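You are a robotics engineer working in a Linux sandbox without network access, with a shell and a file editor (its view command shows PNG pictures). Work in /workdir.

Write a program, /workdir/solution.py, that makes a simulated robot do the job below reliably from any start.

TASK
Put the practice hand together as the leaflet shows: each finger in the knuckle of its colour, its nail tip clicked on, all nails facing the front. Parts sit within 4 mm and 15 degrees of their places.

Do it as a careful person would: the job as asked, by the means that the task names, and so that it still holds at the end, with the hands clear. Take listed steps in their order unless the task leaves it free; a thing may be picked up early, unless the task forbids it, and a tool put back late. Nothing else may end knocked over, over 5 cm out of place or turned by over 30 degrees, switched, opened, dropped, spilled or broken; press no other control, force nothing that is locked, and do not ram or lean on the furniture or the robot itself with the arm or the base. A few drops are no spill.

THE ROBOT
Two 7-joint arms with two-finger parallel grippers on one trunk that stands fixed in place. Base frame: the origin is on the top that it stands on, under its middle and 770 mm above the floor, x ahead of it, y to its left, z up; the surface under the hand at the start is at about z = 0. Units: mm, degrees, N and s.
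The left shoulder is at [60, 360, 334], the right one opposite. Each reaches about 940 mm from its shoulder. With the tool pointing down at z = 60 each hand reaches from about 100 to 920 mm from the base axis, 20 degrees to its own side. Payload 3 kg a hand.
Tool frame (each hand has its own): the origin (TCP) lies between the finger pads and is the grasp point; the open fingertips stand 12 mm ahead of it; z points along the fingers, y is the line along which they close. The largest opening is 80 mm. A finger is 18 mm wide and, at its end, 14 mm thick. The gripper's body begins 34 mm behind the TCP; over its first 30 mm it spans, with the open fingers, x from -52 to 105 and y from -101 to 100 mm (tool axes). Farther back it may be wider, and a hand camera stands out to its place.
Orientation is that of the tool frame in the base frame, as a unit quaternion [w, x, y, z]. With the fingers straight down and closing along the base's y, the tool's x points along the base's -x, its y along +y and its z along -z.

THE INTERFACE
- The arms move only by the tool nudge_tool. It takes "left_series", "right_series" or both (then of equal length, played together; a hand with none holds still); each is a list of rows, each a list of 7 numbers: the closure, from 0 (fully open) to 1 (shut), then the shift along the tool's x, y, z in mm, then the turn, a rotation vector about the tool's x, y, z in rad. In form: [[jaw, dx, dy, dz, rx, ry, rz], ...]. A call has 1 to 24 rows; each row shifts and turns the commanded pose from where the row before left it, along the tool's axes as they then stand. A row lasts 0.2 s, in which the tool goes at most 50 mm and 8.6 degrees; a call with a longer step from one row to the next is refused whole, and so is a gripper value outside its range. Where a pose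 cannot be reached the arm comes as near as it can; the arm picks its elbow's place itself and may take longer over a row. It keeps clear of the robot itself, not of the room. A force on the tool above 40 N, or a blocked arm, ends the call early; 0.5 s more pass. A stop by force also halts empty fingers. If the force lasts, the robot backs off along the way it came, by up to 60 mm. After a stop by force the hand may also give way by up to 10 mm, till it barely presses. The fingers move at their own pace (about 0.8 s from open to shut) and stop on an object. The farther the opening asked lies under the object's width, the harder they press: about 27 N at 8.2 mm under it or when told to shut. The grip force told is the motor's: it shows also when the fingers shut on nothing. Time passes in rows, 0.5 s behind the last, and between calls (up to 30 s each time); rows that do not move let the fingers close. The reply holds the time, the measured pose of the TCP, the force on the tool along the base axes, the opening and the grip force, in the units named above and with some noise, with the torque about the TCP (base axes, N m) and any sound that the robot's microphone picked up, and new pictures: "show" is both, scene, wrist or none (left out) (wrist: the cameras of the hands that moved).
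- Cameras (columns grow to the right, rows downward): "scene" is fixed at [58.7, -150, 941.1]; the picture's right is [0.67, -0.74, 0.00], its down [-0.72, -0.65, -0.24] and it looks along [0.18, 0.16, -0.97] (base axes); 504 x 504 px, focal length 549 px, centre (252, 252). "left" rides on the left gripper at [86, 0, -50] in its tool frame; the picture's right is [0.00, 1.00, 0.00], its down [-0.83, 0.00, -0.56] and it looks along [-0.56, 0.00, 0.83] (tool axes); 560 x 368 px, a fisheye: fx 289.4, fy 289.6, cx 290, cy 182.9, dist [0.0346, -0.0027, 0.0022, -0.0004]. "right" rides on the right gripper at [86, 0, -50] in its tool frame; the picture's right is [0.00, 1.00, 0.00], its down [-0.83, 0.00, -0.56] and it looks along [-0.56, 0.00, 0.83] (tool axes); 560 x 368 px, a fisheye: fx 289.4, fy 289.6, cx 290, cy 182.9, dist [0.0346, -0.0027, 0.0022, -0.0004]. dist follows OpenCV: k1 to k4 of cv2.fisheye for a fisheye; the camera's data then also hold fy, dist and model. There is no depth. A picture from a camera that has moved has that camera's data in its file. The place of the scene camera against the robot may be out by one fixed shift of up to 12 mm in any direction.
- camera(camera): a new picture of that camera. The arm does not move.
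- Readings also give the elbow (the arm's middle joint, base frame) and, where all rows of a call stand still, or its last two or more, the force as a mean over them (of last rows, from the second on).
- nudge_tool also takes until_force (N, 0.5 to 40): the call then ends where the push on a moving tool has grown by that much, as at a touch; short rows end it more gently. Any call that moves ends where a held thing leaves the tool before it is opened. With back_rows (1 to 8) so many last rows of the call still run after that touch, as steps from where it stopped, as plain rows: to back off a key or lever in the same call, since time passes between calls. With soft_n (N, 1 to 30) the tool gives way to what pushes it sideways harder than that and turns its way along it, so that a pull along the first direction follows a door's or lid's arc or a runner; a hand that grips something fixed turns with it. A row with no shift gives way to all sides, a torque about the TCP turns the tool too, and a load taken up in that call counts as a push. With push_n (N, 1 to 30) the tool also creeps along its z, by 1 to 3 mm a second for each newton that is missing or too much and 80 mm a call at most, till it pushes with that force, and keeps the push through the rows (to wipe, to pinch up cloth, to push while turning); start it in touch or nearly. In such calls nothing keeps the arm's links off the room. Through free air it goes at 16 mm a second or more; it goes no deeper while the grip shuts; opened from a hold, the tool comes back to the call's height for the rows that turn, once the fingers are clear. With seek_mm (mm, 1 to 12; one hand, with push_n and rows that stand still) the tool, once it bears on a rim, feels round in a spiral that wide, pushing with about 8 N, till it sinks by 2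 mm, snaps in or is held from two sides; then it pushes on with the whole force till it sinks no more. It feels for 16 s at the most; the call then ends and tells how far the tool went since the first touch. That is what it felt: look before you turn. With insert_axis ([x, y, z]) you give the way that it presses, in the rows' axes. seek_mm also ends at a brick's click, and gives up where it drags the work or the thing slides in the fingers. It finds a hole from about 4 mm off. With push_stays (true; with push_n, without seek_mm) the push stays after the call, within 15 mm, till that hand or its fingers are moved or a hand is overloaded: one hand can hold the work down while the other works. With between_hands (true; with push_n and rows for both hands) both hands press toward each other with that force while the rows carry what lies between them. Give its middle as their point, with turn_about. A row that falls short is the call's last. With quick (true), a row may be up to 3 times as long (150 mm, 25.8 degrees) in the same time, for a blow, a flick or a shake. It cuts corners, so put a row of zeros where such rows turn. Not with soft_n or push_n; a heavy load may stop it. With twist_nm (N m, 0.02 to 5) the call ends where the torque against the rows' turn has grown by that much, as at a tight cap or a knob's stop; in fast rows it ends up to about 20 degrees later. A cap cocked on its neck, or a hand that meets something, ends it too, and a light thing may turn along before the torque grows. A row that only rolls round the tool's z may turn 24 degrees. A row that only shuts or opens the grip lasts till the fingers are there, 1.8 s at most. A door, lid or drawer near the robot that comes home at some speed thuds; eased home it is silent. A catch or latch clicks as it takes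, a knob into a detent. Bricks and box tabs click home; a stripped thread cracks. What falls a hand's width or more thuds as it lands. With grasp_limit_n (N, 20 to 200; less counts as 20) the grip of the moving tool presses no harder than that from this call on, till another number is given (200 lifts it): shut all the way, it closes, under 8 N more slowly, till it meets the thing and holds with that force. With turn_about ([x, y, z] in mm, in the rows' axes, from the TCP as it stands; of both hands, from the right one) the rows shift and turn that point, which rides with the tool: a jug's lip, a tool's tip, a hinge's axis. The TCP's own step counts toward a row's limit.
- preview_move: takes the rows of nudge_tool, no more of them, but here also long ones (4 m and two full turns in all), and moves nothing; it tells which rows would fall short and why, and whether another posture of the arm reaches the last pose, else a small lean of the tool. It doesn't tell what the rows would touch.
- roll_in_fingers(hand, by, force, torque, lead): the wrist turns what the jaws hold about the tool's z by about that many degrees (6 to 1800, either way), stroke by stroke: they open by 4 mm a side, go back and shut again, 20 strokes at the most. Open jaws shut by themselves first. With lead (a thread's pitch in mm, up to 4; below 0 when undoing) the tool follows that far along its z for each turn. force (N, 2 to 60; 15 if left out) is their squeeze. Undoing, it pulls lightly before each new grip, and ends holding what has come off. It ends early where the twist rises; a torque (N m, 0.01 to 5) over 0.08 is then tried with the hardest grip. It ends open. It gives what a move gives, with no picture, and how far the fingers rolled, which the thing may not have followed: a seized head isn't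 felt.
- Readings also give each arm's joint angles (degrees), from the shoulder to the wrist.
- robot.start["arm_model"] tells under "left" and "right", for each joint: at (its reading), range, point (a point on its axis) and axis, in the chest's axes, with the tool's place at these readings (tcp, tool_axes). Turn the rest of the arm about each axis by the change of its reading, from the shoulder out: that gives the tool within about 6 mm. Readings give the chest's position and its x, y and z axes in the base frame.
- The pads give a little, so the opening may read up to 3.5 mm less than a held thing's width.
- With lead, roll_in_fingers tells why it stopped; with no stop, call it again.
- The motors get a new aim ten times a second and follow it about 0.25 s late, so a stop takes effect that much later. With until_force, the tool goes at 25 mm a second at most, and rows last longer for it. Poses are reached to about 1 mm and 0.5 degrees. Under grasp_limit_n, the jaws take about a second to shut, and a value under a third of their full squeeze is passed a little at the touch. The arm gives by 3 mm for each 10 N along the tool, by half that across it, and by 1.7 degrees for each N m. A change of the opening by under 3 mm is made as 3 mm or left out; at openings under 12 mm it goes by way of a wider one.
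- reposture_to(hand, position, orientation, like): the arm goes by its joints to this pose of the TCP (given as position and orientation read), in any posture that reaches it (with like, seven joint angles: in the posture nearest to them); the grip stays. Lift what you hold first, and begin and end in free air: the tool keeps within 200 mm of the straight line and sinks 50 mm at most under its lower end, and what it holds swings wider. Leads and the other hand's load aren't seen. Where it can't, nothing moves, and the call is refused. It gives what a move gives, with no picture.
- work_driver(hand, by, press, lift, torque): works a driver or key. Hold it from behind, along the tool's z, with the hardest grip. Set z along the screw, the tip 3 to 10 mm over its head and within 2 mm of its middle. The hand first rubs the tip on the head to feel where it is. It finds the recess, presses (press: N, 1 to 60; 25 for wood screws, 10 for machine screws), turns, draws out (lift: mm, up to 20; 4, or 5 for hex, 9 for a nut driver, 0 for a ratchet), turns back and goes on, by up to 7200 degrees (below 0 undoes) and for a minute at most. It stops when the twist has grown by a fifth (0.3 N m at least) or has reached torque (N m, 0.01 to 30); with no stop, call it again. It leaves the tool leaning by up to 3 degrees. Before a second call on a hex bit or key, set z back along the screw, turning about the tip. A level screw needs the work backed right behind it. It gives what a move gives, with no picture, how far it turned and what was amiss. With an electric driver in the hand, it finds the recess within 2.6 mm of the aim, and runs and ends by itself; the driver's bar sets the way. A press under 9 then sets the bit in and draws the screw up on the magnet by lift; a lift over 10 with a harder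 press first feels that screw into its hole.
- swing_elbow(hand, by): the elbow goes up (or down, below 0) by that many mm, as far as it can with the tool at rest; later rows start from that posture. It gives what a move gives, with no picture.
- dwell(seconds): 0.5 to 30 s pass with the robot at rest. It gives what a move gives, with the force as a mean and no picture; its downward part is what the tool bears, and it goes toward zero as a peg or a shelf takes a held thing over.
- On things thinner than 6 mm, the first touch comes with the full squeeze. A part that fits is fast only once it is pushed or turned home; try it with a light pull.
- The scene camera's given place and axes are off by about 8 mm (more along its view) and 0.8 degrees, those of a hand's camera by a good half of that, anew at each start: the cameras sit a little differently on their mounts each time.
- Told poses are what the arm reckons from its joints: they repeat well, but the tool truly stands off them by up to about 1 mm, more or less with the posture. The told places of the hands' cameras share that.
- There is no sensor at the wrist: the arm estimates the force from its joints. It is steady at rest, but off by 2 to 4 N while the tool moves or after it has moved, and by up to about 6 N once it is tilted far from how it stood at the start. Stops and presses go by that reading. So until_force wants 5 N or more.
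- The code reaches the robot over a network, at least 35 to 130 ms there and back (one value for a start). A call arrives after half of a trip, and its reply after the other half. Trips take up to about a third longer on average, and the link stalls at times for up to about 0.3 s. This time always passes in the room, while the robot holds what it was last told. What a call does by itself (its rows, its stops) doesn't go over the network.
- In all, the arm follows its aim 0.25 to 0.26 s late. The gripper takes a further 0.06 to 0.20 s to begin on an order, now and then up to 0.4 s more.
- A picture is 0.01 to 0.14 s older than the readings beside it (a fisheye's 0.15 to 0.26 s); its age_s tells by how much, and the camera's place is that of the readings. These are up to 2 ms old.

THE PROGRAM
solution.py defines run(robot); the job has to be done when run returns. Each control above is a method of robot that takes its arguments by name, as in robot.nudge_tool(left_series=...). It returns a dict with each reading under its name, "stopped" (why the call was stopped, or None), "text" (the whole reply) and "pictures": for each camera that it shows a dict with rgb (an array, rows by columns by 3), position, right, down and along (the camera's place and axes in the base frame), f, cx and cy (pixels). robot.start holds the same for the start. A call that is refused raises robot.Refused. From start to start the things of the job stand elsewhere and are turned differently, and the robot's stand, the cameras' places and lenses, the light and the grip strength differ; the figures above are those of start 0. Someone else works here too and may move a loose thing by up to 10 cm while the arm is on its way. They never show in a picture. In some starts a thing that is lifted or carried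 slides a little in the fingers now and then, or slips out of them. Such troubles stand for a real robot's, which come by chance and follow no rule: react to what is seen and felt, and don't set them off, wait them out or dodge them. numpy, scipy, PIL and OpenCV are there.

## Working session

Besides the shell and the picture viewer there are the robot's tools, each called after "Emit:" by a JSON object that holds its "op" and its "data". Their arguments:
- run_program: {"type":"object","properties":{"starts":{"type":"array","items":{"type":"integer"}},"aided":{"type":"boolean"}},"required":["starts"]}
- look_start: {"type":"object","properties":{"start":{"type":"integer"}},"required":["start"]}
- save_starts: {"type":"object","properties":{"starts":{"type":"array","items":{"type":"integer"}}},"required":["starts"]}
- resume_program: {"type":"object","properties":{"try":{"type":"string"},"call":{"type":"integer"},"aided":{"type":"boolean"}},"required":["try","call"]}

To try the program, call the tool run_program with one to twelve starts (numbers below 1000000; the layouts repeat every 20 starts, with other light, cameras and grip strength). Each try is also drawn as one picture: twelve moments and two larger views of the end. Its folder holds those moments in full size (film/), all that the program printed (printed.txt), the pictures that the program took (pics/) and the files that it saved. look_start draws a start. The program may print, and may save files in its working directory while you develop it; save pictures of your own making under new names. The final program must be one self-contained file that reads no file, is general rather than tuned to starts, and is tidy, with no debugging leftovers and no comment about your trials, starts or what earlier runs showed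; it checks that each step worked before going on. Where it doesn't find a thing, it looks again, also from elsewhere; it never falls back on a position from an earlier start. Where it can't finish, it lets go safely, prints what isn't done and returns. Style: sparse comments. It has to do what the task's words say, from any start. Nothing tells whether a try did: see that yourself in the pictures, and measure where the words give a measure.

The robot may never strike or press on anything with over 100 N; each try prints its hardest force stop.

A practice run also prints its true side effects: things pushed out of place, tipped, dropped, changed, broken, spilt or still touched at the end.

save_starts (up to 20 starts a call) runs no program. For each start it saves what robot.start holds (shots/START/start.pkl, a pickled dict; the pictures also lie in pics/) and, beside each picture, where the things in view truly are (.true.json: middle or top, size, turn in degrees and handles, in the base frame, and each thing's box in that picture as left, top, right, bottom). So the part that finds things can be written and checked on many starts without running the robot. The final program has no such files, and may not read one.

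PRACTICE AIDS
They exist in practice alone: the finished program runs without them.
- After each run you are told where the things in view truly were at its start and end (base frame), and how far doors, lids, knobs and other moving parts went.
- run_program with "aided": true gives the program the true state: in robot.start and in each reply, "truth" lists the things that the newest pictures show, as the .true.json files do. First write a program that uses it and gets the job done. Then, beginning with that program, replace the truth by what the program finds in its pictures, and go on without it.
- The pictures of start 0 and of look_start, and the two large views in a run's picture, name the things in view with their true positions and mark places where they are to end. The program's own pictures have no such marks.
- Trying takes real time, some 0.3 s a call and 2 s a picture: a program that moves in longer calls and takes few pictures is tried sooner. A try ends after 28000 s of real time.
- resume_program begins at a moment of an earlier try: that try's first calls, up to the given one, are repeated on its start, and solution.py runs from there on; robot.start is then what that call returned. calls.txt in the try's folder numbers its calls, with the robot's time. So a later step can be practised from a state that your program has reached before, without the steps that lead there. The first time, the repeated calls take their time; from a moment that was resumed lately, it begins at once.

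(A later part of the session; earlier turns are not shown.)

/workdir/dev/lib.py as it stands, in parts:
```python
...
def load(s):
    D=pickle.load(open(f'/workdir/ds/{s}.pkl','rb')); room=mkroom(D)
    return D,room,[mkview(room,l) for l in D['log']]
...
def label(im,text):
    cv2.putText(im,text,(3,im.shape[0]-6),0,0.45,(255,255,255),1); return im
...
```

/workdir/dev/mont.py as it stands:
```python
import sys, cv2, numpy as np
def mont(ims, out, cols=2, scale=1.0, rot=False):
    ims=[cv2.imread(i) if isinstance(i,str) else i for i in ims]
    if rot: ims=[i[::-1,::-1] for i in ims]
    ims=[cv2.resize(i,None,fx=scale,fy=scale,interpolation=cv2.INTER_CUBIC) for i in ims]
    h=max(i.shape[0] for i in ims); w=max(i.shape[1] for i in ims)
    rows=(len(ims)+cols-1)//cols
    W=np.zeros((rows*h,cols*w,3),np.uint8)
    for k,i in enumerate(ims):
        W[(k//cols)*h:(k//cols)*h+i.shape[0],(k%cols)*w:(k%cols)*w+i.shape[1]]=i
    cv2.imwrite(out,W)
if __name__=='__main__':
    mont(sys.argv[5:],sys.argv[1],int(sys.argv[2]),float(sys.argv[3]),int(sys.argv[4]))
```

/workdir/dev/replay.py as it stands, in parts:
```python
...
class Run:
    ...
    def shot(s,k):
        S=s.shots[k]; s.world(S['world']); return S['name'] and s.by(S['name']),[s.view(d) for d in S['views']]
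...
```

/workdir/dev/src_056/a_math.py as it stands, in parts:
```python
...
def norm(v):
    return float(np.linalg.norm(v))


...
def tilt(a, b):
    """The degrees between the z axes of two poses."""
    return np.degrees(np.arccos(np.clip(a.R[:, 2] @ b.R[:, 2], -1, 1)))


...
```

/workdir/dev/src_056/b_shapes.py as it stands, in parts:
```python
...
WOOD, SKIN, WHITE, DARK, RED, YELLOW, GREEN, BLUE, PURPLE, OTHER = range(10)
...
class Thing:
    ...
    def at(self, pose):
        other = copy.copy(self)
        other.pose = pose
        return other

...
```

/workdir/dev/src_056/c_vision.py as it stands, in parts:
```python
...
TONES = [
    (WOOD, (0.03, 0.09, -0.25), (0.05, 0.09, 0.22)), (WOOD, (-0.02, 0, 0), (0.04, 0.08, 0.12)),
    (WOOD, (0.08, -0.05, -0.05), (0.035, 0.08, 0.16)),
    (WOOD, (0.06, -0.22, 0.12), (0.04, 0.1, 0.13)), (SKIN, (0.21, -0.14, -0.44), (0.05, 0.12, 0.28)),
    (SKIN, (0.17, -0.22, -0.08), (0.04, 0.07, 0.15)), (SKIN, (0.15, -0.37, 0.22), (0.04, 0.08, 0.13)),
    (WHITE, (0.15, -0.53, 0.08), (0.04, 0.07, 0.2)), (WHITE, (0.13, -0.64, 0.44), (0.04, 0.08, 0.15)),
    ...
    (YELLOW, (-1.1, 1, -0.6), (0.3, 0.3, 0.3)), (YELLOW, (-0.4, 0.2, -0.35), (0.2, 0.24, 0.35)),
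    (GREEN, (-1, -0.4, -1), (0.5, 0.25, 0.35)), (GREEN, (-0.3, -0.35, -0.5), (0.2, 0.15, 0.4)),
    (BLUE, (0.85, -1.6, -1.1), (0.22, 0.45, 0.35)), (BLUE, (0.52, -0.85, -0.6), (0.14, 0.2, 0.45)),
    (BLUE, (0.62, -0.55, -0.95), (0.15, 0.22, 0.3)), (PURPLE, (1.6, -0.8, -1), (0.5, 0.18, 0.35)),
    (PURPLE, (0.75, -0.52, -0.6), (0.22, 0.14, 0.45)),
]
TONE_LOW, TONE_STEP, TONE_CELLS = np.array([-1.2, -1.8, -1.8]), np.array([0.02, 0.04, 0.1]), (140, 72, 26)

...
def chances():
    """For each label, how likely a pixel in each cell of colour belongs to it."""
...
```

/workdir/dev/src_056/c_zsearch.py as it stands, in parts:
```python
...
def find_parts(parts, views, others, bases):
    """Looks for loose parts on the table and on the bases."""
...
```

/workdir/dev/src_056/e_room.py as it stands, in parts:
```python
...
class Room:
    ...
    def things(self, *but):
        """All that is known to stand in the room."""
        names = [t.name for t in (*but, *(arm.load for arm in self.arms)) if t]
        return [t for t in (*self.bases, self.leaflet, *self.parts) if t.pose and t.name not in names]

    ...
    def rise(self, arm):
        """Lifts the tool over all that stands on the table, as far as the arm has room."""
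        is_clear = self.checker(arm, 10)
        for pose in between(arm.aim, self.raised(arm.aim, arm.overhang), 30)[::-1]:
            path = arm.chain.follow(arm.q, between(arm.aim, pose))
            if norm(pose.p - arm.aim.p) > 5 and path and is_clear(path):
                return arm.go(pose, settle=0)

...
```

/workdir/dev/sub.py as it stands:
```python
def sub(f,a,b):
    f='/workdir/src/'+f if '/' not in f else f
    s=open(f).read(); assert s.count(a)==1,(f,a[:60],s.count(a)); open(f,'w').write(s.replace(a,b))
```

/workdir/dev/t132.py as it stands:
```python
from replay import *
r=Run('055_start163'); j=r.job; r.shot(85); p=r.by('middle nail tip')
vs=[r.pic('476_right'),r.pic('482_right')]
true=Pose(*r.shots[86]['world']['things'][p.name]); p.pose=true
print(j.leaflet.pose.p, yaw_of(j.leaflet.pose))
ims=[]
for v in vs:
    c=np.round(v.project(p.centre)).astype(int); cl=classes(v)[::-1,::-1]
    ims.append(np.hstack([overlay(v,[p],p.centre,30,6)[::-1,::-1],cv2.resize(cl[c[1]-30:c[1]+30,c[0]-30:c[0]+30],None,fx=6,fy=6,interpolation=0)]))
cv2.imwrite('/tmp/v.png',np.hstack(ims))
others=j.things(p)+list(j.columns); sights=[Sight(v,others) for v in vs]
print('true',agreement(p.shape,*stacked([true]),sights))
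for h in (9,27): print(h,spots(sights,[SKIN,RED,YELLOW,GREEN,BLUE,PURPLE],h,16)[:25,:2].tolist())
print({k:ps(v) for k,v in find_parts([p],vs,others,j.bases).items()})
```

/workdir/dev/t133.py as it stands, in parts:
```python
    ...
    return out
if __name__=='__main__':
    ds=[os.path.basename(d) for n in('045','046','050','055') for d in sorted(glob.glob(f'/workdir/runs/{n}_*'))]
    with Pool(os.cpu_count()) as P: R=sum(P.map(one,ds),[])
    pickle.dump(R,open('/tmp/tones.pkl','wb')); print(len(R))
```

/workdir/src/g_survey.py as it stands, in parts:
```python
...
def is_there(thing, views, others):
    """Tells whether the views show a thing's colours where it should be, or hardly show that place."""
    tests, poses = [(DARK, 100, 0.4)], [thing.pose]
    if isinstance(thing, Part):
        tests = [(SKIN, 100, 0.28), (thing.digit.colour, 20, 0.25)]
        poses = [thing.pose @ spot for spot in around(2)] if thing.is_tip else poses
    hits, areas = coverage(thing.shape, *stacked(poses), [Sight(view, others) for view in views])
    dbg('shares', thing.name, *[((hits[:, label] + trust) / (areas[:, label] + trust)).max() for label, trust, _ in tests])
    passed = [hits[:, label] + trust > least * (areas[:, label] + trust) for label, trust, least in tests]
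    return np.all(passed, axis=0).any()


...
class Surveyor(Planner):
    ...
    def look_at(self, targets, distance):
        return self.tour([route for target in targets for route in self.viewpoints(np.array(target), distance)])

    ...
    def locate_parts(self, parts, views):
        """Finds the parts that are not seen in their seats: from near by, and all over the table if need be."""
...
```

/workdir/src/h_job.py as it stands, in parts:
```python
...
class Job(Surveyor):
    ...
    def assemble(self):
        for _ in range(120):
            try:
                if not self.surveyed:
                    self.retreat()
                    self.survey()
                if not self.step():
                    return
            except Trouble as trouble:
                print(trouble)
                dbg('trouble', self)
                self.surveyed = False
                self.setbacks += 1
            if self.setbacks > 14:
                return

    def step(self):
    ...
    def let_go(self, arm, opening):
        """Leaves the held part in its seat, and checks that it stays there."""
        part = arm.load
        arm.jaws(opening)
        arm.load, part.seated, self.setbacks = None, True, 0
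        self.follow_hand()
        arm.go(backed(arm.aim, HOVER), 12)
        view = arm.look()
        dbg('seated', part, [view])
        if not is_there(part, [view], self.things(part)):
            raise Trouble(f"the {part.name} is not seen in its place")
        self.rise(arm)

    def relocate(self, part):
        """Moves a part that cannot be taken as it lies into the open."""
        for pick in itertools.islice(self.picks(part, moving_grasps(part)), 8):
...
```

```bash
cd /workdir/dev; cat > t134.py <<'EOF'
from lib import *
R=pickle.load(open('/tmp/tones.pkl','rb'))
def report():
    ch=chances()
    for col,n in zip(range(RED,OTHER),'red yellow green blue purple'.split()):
        for kind in ('finger','tip'):
            s=''
            for where in ('table','base','held'):
                rr=[r for r in R if r[3]==col and r[4]==where and r[2].endswith(kind)]
                if not rr: continue
                own=np.array([ch[col,r[5]].mean() for r in rr]); oth=np.array([ch[RED:OTHER][:,r[5]].mean(1) for r in rr]); oth[:,col-RED]=0
                s+=' | %s n%3d own %.2f p10 %.2f  other %s %.2f p90 %.2f'%(where,len(rr),own.mean(),np.percentile(own,10),'RYGBP'[oth.mean(0).argmax()],oth.mean(0).max(),np.percentile(oth.max(1),90))
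            print(n[:3],kind[:3],s)
if __name__=='__main__':
    report()
    ims=[]
    for col in (YELLOW,GREEN):
        row=[]
        for where in ('table','base','held'):
            H=np.zeros(TONE_CELLS[:2])
            for r in R:
                if r[3]==col and r[4]==where and r[2].endswith('tip'):
                    i,jj,k=np.unravel_index(r[5],TONE_CELLS); np.add.at(H,(i,jj),1/len(i))
            H=np.sqrt(H/np.percentile(H[1:,:-1][H[1:,:-1]>0],99)).clip(0,1)
            im=cv2.resize((255*H[:80].T[::-1]).astype(np.uint8),None,fx=5,fy=5,interpolation=0); im=cv2.cvtColor(im,cv2.COLOR_GRAY2BGR)
            ch=chances().reshape(-1,*TONE_CELLS)[:,:80,:,12]
            for c,colr in ((YELLOW,(0,255,255)),(GREEN,(0,255,0))):
                m=cv2.resize((ch[c].T[::-1]>0.5).astype(np.uint8),None,fx=5,fy=5,interpolation=0)
                cv2.drawContours(im,cv2.findContours(m,cv2.RETR_LIST,cv2.CHAIN_APPROX_NONE)[0],-1,colr,1)
            cv2.circle(im,(300,360-225),3,(0,0,255)); row.append(label(im,where+str(col)))
        ims.append(np.hstack(row))
    cv2.imwrite('/tmp/v.png',np.vstack(ims))
EOF
python3 t134.py
```

```text
red fin  | table n163 own 0.98 p10 0.98  other B 0.01 p90 0.01 | base n 58 own 0.98 p10 0.95  other B 0.01 p90 0.03 | held n303 own 0.97 p10 0.99  other B 0.01 p90 0.01
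red tip  | table n  4 own 0.98 p10 0.97  other B 0.01 p90 0.02 | base n223 own 0.95 p10 0.88  other B 0.03 p90 0.07 | held n329 own 0.82 p10 0.60  other B 0.05 p90 0.15
yel fin  | base n 58 own 0.98 p10 0.96  other G 0.02 p90 0.03 | held n249 own 1.00 p10 0.99  other G 0.00 p90 0.00
yel tip  | base n219 own 0.98 p10 0.94  other G 0.01 p90 0.02 | held n321 own 0.89 p10 0.76  other G 0.03 p90 0.09
gre fin  | base n 69 own 1.00 p10 0.99  other Y 0.00 p90 0.00 | held n252 own 0.96 p10 0.92  other Y 0.04 p90 0.08
gre tip  | table n 22 own 0.41 p10 0.04  other Y 0.57 p90 0.91 | base n220 own 0.92 p10 0.79  other Y 0.06 p90 0.18 | held n311 own 0.91 p10 0.77  other Y 0.07 p90 0.22
blu fin  | base n 60 own 0.99 p10 0.97  other P 0.01 p90 0.03 | held n247 own 0.96 p10 0.91  other P 0.04 p90 0.09
blu tip  | table n 35 own 0.72 p10 0.46  other P 0.24 p90 0.50 | base n234 own 0.95 p10 0.83  other P 0.05 p90 0.17 | held n336 own 0.88 p10 0.71  other P 0.07 p90 0.20
pur fin  | table n 15 own 0.93 p10 0.88  other B 0.07 p90 0.11 | base n 64 own 0.97 p10 0.94  other B 0.03 p90 0.06 | held n254 own 0.96 p10 0.95  other B 0.02 p90 0.03
pur tip  | table n 10 own 0.76 p10 0.47  other B 0.15 p90 0.30 | base n211 own 0.84 p10 0.35  other B 0.13 p90 0.48 | held n321 own 0.80 p10 0.59  other B 0.11 p90 0.21Traceback (most recent call last):
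  File "/workdir/dev/t134.py", line 24, in <module>
    H=np.sqrt(H/np.percentile(H[1:,:-1][H[1:,:-1]>0],99)).clip(0,1)
                ~~~~~~~~~~~~~^^^^^^^^^^^^^^^^^^^^^^^^^^^
    return _quantile_unchecked(
        a, q, axis, out, overwrite_input, method, keepdims, weights)
    return _ureduce(a,
                    func=_quantile_ureduce_func,
    ...<5 lines>...
                    overwrite_input=overwrite_input,
                    method=method)
    r = func(a, **kwargs)
    result = _quantile(arr,
                       quantiles=q,
    ...<2 lines>...
                       out=out,
                       weights=wgt)
    slices_having_nans = np.isnan(arr[-1, ...])
                                  ~~~^^^^^^^^^
IndexError: index -1 is out of bounds for axis 0 with size 0
```

View /tmp/v.png

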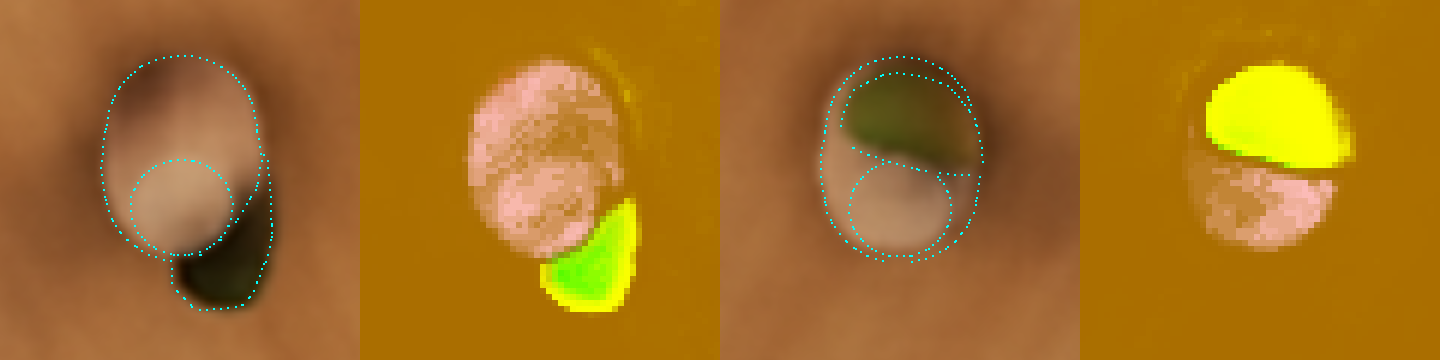

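```bash
cd /workdir/dev; sed -i "s/for n in('045','046','050','055')/for n in('026','028','033','034','038','045','046','050','055')/" t133.py; python3 t133.py; sed -i "s/H=np.sqrt(H\/np.percentile(H\[1:,:-1\]\[H\[1:,:-1\]>0\],99)).clip(0,1)/H=np.sqrt(H\/np.percentile(np.r_[1e-9,H[1:,:-1][H[1:,:-1]>0]],99)).clip(0,1)/" t134.py; python3 t134.py | grep tip
```

```text
9907
red tip  | table n  7 own 0.95 p10 0.88  other Y 0.02 p90 0.06 | base n491 own 0.95 p10 0.88  other B 0.02 p90 0.06 | held n748 own 0.77 p10 0.48  other B 0.05 p90 0.14
yel tip  | table n  3 own 0.84 p10 0.67  other G 0.14 p90 0.29 | base n471 own 0.98 p10 0.94  other G 0.01 p90 0.03 | held n705 own 0.89 p10 0.74  other G 0.03 p90 0.09
gre tip  | table n 29 own 0.49 p10 0.05  other Y 0.49 p90 0.92 | base n476 own 0.92 p10 0.80  other Y 0.06 p90 0.17 | held n699 own 0.89 p10 0.69  other Y 0.09 p90 0.24
blu tip  | table n 67 own 0.73 p10 0.46  other P 0.23 p90 0.47 | base n509 own 0.95 p10 0.83  other P 0.05 p90 0.17 | held n701 own 0.87 p10 0.68  other P 0.08 p90 0.24
pur tip  | table n 26 own 0.66 p10 0.27  other B 0.16 p90 0.35 | base n452 own 0.83 p10 0.42  other B 0.13 p90 0.46 | held n748 own 0.75 p10 0.39  other B 0.12 p90 0.22
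```

View /tmp/v.png

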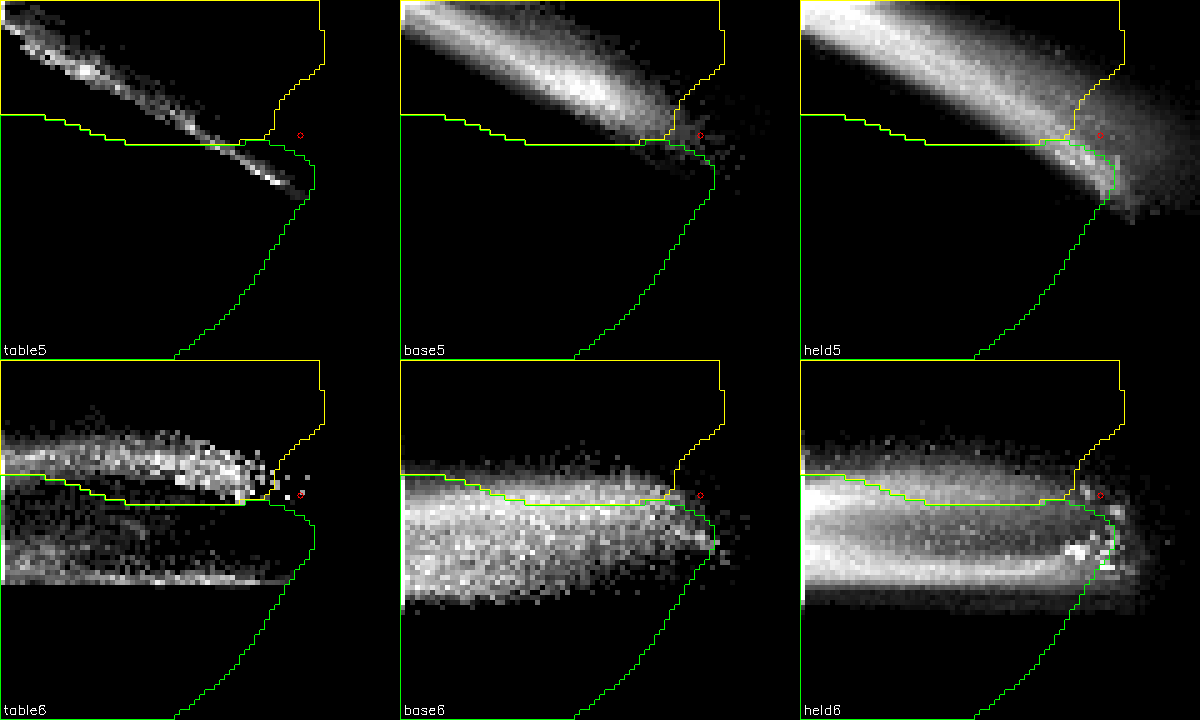

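```bash
cd /workdir/dev; cat > t135.py <<'EOF'
from t134 import *
from scipy.optimize import minimize
from scipy.special import expit
cells=(TONE_LOW+TONE_STEP*np.indices(TONE_CELLS).reshape(3,-1).T)
ch=chances().copy()
def hist(col):
    H=np.zeros(len(cells))
    for where,w in (('table',0.6),('base',1),('held',1)):
        rr=[r for r in R if r[3]==col and r[4]==where]
        for r in rr: np.add.at(H,r[5],w/len(r[5])/max(len(rr),25))
    return H/H.sum()
for a,b in ((YELLOW,GREEN),(BLUE,PURPLE)):
    both=ch[a]+ch[b]; Ha,Hb=hist(a)*both,hist(b)*both; m=(Ha+Hb)>0
    F=np.c_[cells[m],np.ones(m.sum())]
    loss=lambda w: -(Hb[m]@np.log(0.01+expit(F@w))+Ha[m]@np.log(0.01+expit(-F@w)))+1e-5*w@w
    w=minimize(loss,np.zeros(4)).x
    old=-(Hb[m]@np.log(0.01+(ch[b]/both)[m])+Ha[m]@np.log(0.01+(ch[a]/both)[m]))
    print(w.round(1),loss(w),old)
    s=expit(np.c_[cells,np.ones(len(cells))]@w); chances()[b]=both*s; chances()[a]=both*(1-s)
report()
EOF
python3 t135.py
```

```text
[ -6.6 -11.6  -3.2  -3.2] 0.2019856526488515 0.41274179878996275
[12.7 11.   3.2 -0.5] 0.18718461936864708 0.25170306729051517
red fin  | table n348 own 0.98 p10 0.98  other P 0.01 p90 0.02 | base n141 own 0.97 p10 0.95  other P 0.01 p90 0.03 | held n600 own 0.95 p10 0.98  other P 0.01 p90 0.01
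red tip  | table n  7 own 0.95 p10 0.88  other Y 0.02 p90 0.08 | base n491 own 0.95 p10 0.88  other P 0.02 p90 0.06 | held n748 own 0.77 p10 0.48  other P 0.05 p90 0.12
yel fin  | base n121 own 0.67 p10 0.03  other G 0.24 p90 0.58 | held n538 own 0.98 p10 0.98  other G 0.01 p90 0.02
yel tip  | table n  3 own 0.86 p10 0.73  other G 0.12 p90 0.23 | base n471 own 0.94 p10 0.84  other G 0.05 p90 0.12 | held n705 own 0.87 p10 0.71  other G 0.05 p90 0.12
gre fin  | table n  1 own 1.00 p10 1.00  other Y 0.00 p90 0.00 | base n143 own 1.00 p10 1.00  other B 0.00 p90 0.00 | held n553 own 1.00 p10 1.00  other Y 0.00 p90 0.00
gre tip  | table n 29 own 0.74 p10 0.35  other Y 0.24 p90 0.59 | base n476 own 0.97 p10 0.97  other Y 0.02 p90 0.02 | held n699 own 0.96 p10 0.91  other Y 0.01 p90 0.04
blu fin  | base n119 own 1.00 p10 1.00  other P 0.00 p90 0.00 | held n516 own 0.98 p10 0.97  other P 0.01 p90 0.03
blu tip  | table n 67 own 0.80 p10 0.54  other P 0.17 p90 0.40 | base n509 own 0.99 p10 0.97  other P 0.01 p90 0.02 | held n701 own 0.90 p10 0.78  other P 0.04 p90 0.13
pur fin  | table n 32 own 0.91 p10 0.91  other B 0.02 p90 0.05 | base n129 own 0.97 p10 0.90  other B 0.03 p90 0.10 | held n534 own 0.98 p10 0.98  other R 0.01 p90 0.01
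pur tip  | table n 26 own 0.77 p10 0.34  other R 0.08 p90 0.21 | base n452 own 0.88 p10 0.61  other B 0.08 p90 0.27 | held n748 own 0.76 p10 0.39  other B 0.11 p90 0.24
```

```bash
cd /workdir/dev; cat > t136.py <<'EOF'
from t134 import *
from scipy.optimize import minimize
cells=(TONE_LOW+TONE_STEP*np.indices(TONE_CELLS).reshape(3,-1).T)
def dens(c,mean,spread): return (1+(((c-mean)/spread)**2).sum(1)/8)**-5.5/np.prod(spread)
def hist(col):
    H=np.zeros(len(cells))
    for kind in('finger','tip'):
      for where in ('table','base','held'):
        rr=[r for r in R if r[3]==col and r[4]==where and r[2].endswith(kind)]
        for r in rr: np.add.at(H,r[5],1/len(r[5])/max(len(rr),25))
    return H/H.sum()
Hs={c:hist(c) for c in range(RED,OTHER)}
m=sum(Hs.values())>0; C=cells[m]
T=np.zeros((OTHER+1,m.sum()))
for l,mean,spread in TONES: T[l]+=dens(C,mean,spread)
def loss(x,col):
    t=T.copy(); 
    if x is not None: t[col]+=dens(C,x[:3],np.exp(x[3:]))
    t/=t.sum(0); return -sum(Hs[c][m]@np.log(0.03+t[c]) for c in Hs)
for col,x0 in ((GREEN,(-0.8,0.2,-0.9,.3,.13,.3)),(BLUE,(0.6,-0.6,-1.0,.15,.15,.3)),(PURPLE,(0.8,-0.4,-1.0,.2,.15,.3))):
    x0=np.r_[x0[:3],np.log(x0[3:])]
    x=minimize(lambda x: loss(x,col)+0.002*((x[3:]-x0[3:])**2).sum(),x0).x
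    print(col,x[:3].round(2),np.exp(x[3:]).round(2),loss(None,col),loss(x,col))
    T[col]+=dens(C,x[:3],np.exp(x[3:])); TONES.append((col,x[:3],np.exp(x[3:])))
chances.cache_clear(); report()
EOF
python3 t136.py
```

```text
6 [-0.76  0.11 -0.63] [0.27 0.09 0.22] 1.081557584335739 0.9436724433443174
7 [ 0.9  -1.1  -1.06] [0.09 0.13 0.21] 0.9436724433443174 0.9169152326930906
8 [ 0.73 -0.27 -0.75] [0.24 0.08 0.32] 0.9169152326930906 0.8648551427273133
red fin  | table n348 own 0.98 p10 0.97  other B 0.01 p90 0.01 | base n141 own 0.97 p10 0.94  other B 0.01 p90 0.02 | held n600 own 0.95 p10 0.98  other P 0.01 p90 0.01
red tip  | table n  7 own 0.94 p10 0.86  other Y 0.02 p90 0.09 | base n491 own 0.94 p10 0.86  other B 0.02 p90 0.06 | held n748 own 0.76 p10 0.46  other P 0.06 p90 0.14
yel fin  | base n121 own 0.71 p10 0.06  other G 0.20 p90 0.54 | held n538 own 0.98 p10 0.98  other G 0.01 p90 0.02
yel tip  | table n  3 own 0.83 p10 0.65  other G 0.15 p90 0.31 | base n471 own 0.93 p10 0.80  other G 0.06 p90 0.16 | held n705 own 0.87 p10 0.71  other G 0.05 p90 0.12
gre fin  | table n  1 own 0.96 p10 0.96  other Y 0.04 p90 0.04 | base n143 own 1.00 p10 0.99  other Y 0.00 p90 0.01 | held n553 own 0.97 p10 0.93  other Y 0.03 p90 0.07
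gre tip  | table n 29 own 0.72 p10 0.48  other Y 0.27 p90 0.50 | base n476 own 0.93 p10 0.86  other Y 0.05 p90 0.13 | held n699 own 0.93 p10 0.86  other Y 0.04 p90 0.11
blu fin  | base n119 own 0.99 p10 0.98  other P 0.01 p90 0.02 | held n516 own 0.98 p10 0.95  other P 0.02 p90 0.04
blu tip  | table n 67 own 0.76 p10 0.46  other P 0.21 p90 0.51 | base n509 own 0.97 p10 0.91  other P 0.03 p90 0.08 | held n701 own 0.88 p10 0.74  other P 0.06 p90 0.17
pur fin  | table n 32 own 0.85 p10 0.82  other B 0.08 p90 0.13 | base n129 own 0.97 p10 0.94  other B 0.03 p90 0.06 | held n534 own 0.97 p10 0.96  other B 0.02 p90 0.03
pur tip  | table n 26 own 0.78 p10 0.51  other B 0.09 p90 0.19 | base n452 own 0.87 p10 0.63  other B 0.11 p90 0.29 | held n748 own 0.77 p10 0.44  other B 0.11 p90 0.22
```

```bash
cd /workdir/dev; cat > t137.py <<'EOF'
from t134 import *
def yf():
    ch=chances()
    for n in ('026','028','033','034','038','045','046','050','055'):
        rr=[r for r in R if r[0][:3]==n and r[2]=='index finger' and r[4]=='base']
        if rr: print(n,len(rr),'%.2f'%np.mean([ch[YELLOW,r[5]].mean() for r in rr]),end='; ')
    print()
yf()
cells=(TONE_LOW+TONE_STEP*np.indices(TONE_CELLS).reshape(3,-1).T)
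for name,where in(('index finger','base'),('middle nail tip','table')):
    c=np.vstack([cells[r[5]][::max(1,len(r[5])//10)] for r in R if r[2]==name and r[4]==where and r[0]>'04']); c=c[c[:,1]>-0.1]
    print(name,np.percentile(c,[10,30,50,70,90],axis=0).T.round(2).tolist())
TONES.append((GREEN,(-0.76,0.11,-0.63),(0.27,0.09,0.22))); chances.cache_clear(); yf()
EOF
python3 t137.py
```

```text
026 9 0.84; 028 15 0.42; 033 18 0.65; 034 9 0.62; 038 12 0.51; 045 14 0.97; 046 13 0.98; 050 16 0.98; 055 15 0.99; 
index finger [[-0.96, -0.86, -0.78, -0.7, -0.56], [0.4, 0.56, 0.64, 0.72, 0.84], [-1.1, -0.9, -0.8, -0.6, -0.4]]
middle nail tip [[-1.1, -0.67, -0.5, -0.34, -0.22], [0.08, 0.16, 0.24, 0.28, 0.32], [-1.1, -1.0, -0.8, -0.57, -0.4]]
026 9 0.71; 028 15 0.34; 033 18 0.60; 034 9 0.48; 038 12 0.43; 045 14 0.94; 046 13 0.94; 050 16 0.93; 055 15 0.97; 
```

```bash
cd /workdir/dev; sed -i "s/^R=pickle.load(open('\/tmp\/tones.pkl','rb'))/R=[r for r in pickle.load(open('\/tmp\/tones.pkl','rb')) if r[0]>'04']/" t134.py; python3 t136.py
```

```text
6 [-0.69  0.12 -0.69] [0.28 0.09 0.22] 0.7477985323577104 0.5908049714039327
7 [ 0.89 -1.11 -1.01] [0.09 0.13 0.21] 0.5908049714039327 0.5666227089582393
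8 [ 0.73 -0.3  -0.8 ] [0.25 0.07 0.26] 0.5666227089582393 0.5351737116226549
red fin  | table n163 own 0.98 p10 0.98  other B 0.01 p90 0.01 | base n 58 own 0.98 p10 0.95  other B 0.01 p90 0.02 | held n303 own 0.97 p10 0.99  other P 0.01 p90 0.01
red tip  | table n  4 own 0.98 p10 0.97  other B 0.01 p90 0.02 | base n223 own 0.94 p10 0.86  other B 0.02 p90 0.06 | held n329 own 0.81 p10 0.58  other P 0.05 p90 0.14
yel fin  | base n 58 own 0.93 p10 0.84  other G 0.06 p90 0.16 | held n249 own 0.99 p10 0.99  other G 0.01 p90 0.01
yel tip  | base n219 own 0.92 p10 0.77  other G 0.07 p90 0.18 | held n321 own 0.88 p10 0.71  other G 0.05 p90 0.12
gre fin  | base n 69 own 1.00 p10 0.99  other Y 0.00 p90 0.00 | held n252 own 0.97 p10 0.93  other Y 0.03 p90 0.07
gre tip  | table n 22 own 0.70 p10 0.52  other Y 0.28 p90 0.48 | base n220 own 0.93 p10 0.86  other Y 0.05 p90 0.12 | held n311 own 0.95 p10 0.88  other Y 0.04 p90 0.10
blu fin  | base n 60 own 0.99 p10 0.98  other P 0.01 p90 0.01 | held n247 own 0.99 p10 0.97  other P 0.01 p90 0.03
blu tip  | table n 35 own 0.76 p10 0.44  other P 0.21 p90 0.50 | base n234 own 0.97 p10 0.91  other P 0.03 p90 0.08 | held n336 own 0.90 p10 0.77  other P 0.05 p90 0.15
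pur fin  | table n 15 own 0.92 p10 0.86  other B 0.08 p90 0.14 | base n 64 own 0.97 p10 0.94  other B 0.03 p90 0.06 | held n254 own 0.97 p10 0.97  other B 0.01 p90 0.02
pur tip  | table n 10 own 0.87 p10 0.71  other B 0.09 p90 0.16 | base n211 own 0.88 p10 0.63  other B 0.10 p90 0.29 | held n321 own 0.80 p10 0.64  other B 0.11 p90 0.22
```

```bash
cd /workdir/dev; cat > t138.py <<'EOF'
from replay import *
from multiprocessing import Pool
def one(d):
    r=Run(d); j=r.job; out=[]
    for k,S in enumerate(r.shots):
        if S['tag']!='survey': continue
        _,vs=r.shot(k)
        if any(a.load for a in j.arms): continue
        parts=[p for p in j.parts if p.pose and not p.seated]
        if not parts: continue
        f=find_parts(parts,vs,j.things(*parts)+list(j.columns),j.bases)
        for p in parts:
            e=norm(p.at(f[p.name]).centre-p.centre) if p.name in f else 999
            out.append((d,k,p.name,round(e,1),round(tilt(f[p.name],p.pose)) if p.name in f else 0))
    return out
if __name__=='__main__':
    ds=[os.path.basename(d) for n in('045','046','050','055') for d in sorted(glob.glob(f'/workdir/runs/{n}_*'))]
    with Pool(2) as P: R=sum(P.map(one,ds,1),[])
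    print(len(R),np.median([r[3] for r in R]),[r for r in R if r[3]>6 or r[4]>30])
EOF
time python3 t138.py
cat > /tmp/p.py <<'EOF'
from sub import sub
sub('c_vision.py','''(GREEN, (-0.3, -0.35, -0.5), (0.2, 0.15, 0.4)),
    (BLUE, (0.85, -1.6, -1.1), (0.22, 0.45, 0.35)), (BLUE, (0.52, -0.85, -0.6), (0.14, 0.2, 0.45)),
    (BLUE, (0.62, -0.55, -0.95), (0.15, 0.22, 0.3)), (PURPLE, (1.6, -0.8, -1), (0.5, 0.18, 0.35)),
    (PURPLE, (0.75, -0.52, -0.6), (0.22, 0.14, 0.45)),
''','''(GREEN, (-0.3, -0.35, -0.5), (0.2, 0.15, 0.4)),
    (GREEN, (-0.7, 0.12, -0.7), (0.28, 0.09, 0.22)), (BLUE, (0.85, -1.6, -1.1), (0.22, 0.45, 0.35)),
    (BLUE, (0.52, -0.85, -0.6), (0.14, 0.2, 0.45)), (BLUE, (0.62, -0.55, -0.95), (0.15, 0.22, 0.3)),
    (PURPLE, (1.6, -0.8, -1), (0.5, 0.18, 0.35)), (PURPLE, (0.75, -0.52, -0.6), (0.22, 0.14, 0.45)),
    (PURPLE, (0.75, -0.3, -0.8), (0.25, 0.08, 0.26)),
''')
EOF
PYTHONPATH=. python3 /tmp/p.py; python3 t132.py | cut -c1-200; time python3 t138.py
```

```text
563 1.0 []
[ 521.55 -131.15    0.  ] -83.58985092980974
true (array([-97.26], dtype=float32), array([[0.  , 0.41, 0.  , 0.  , 0.  , 0.  , 0.39, 0.  , 0.  , 0.  ]], dtype=float32))
9 [[471.0, 213.0], [498.0, 63.0], [183.0, 222.0], [291.0, 87.0], [303.0, 78.0], [324.0, 66.0], [279.0, 96.0], [252.0, 114.0], [339.0, -162.0], [300.0, -159.0], [327.0, -159.0], [273.0, -156.0], [252.0
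27 [[267.0, 57.0], [468.0, 216.0], [510.0, 33.0], [501.0, 63.0], [207.0, 228.0], [312.0, 99.0], [324.0, 90.0], [558.0, 87.0], [333.0, -120.0], [522.0, 84.0], [537.0, 84.0], [270.0, 126.0], [309.0, -11
{'middle nail tip': '[511.56  64.07   0.6 ] [  0.     0.   156.08]'}
563 1.0 [('045_start113', 0, 'middle finger', 105.9, 0), ('045_start113', 0, 'index finger', 999, 0), ('046_start131', 0, 'middle finger', 105.4, 0), ('046_start131', 0, 'index finger', 999, 0), ('046_start133', 0, 'middle finger', 105.3, 0), ('046_start133', 0, 'index finger', 999, 0), ('055_start166', 0, 'little nail tip', 8.8, 94), ('055_start171', 0, 'middle finger', 106.0, 0), ('055_start171', 0, 'index finger', 999, 0)]
real	4m39.364s
user	8m58.551s
sys	0m4.292s

real	4m22.234s
user	8m27.246s
sys	0m3.731s
```

```bash
cd /workdir/dev; cp src_056/c_vision.py ../src/c_vision.py; cat > /tmp/p.py <<'EOF'
from sub import sub
sub('g_survey.py','(thing.digit.colour, 20, 0.25)]','(thing.digit.colour, 20, 0.25 if thing.seated else 0.13)]')
sub('h_job.py','''        self.setbacks += 1
        self.rise(arm)
        self.locate_parts([part], self.look_at([part.centre], 190))
''','''        self.rise(arm)
        self.locate_parts([part], self.look_at([part.centre], 190))
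        self.setbacks += 1
''')
EOF
PYTHONPATH=. python3 /tmp/p.py; sh build.sh dev/dbg.py
```

```text
(no output)
```

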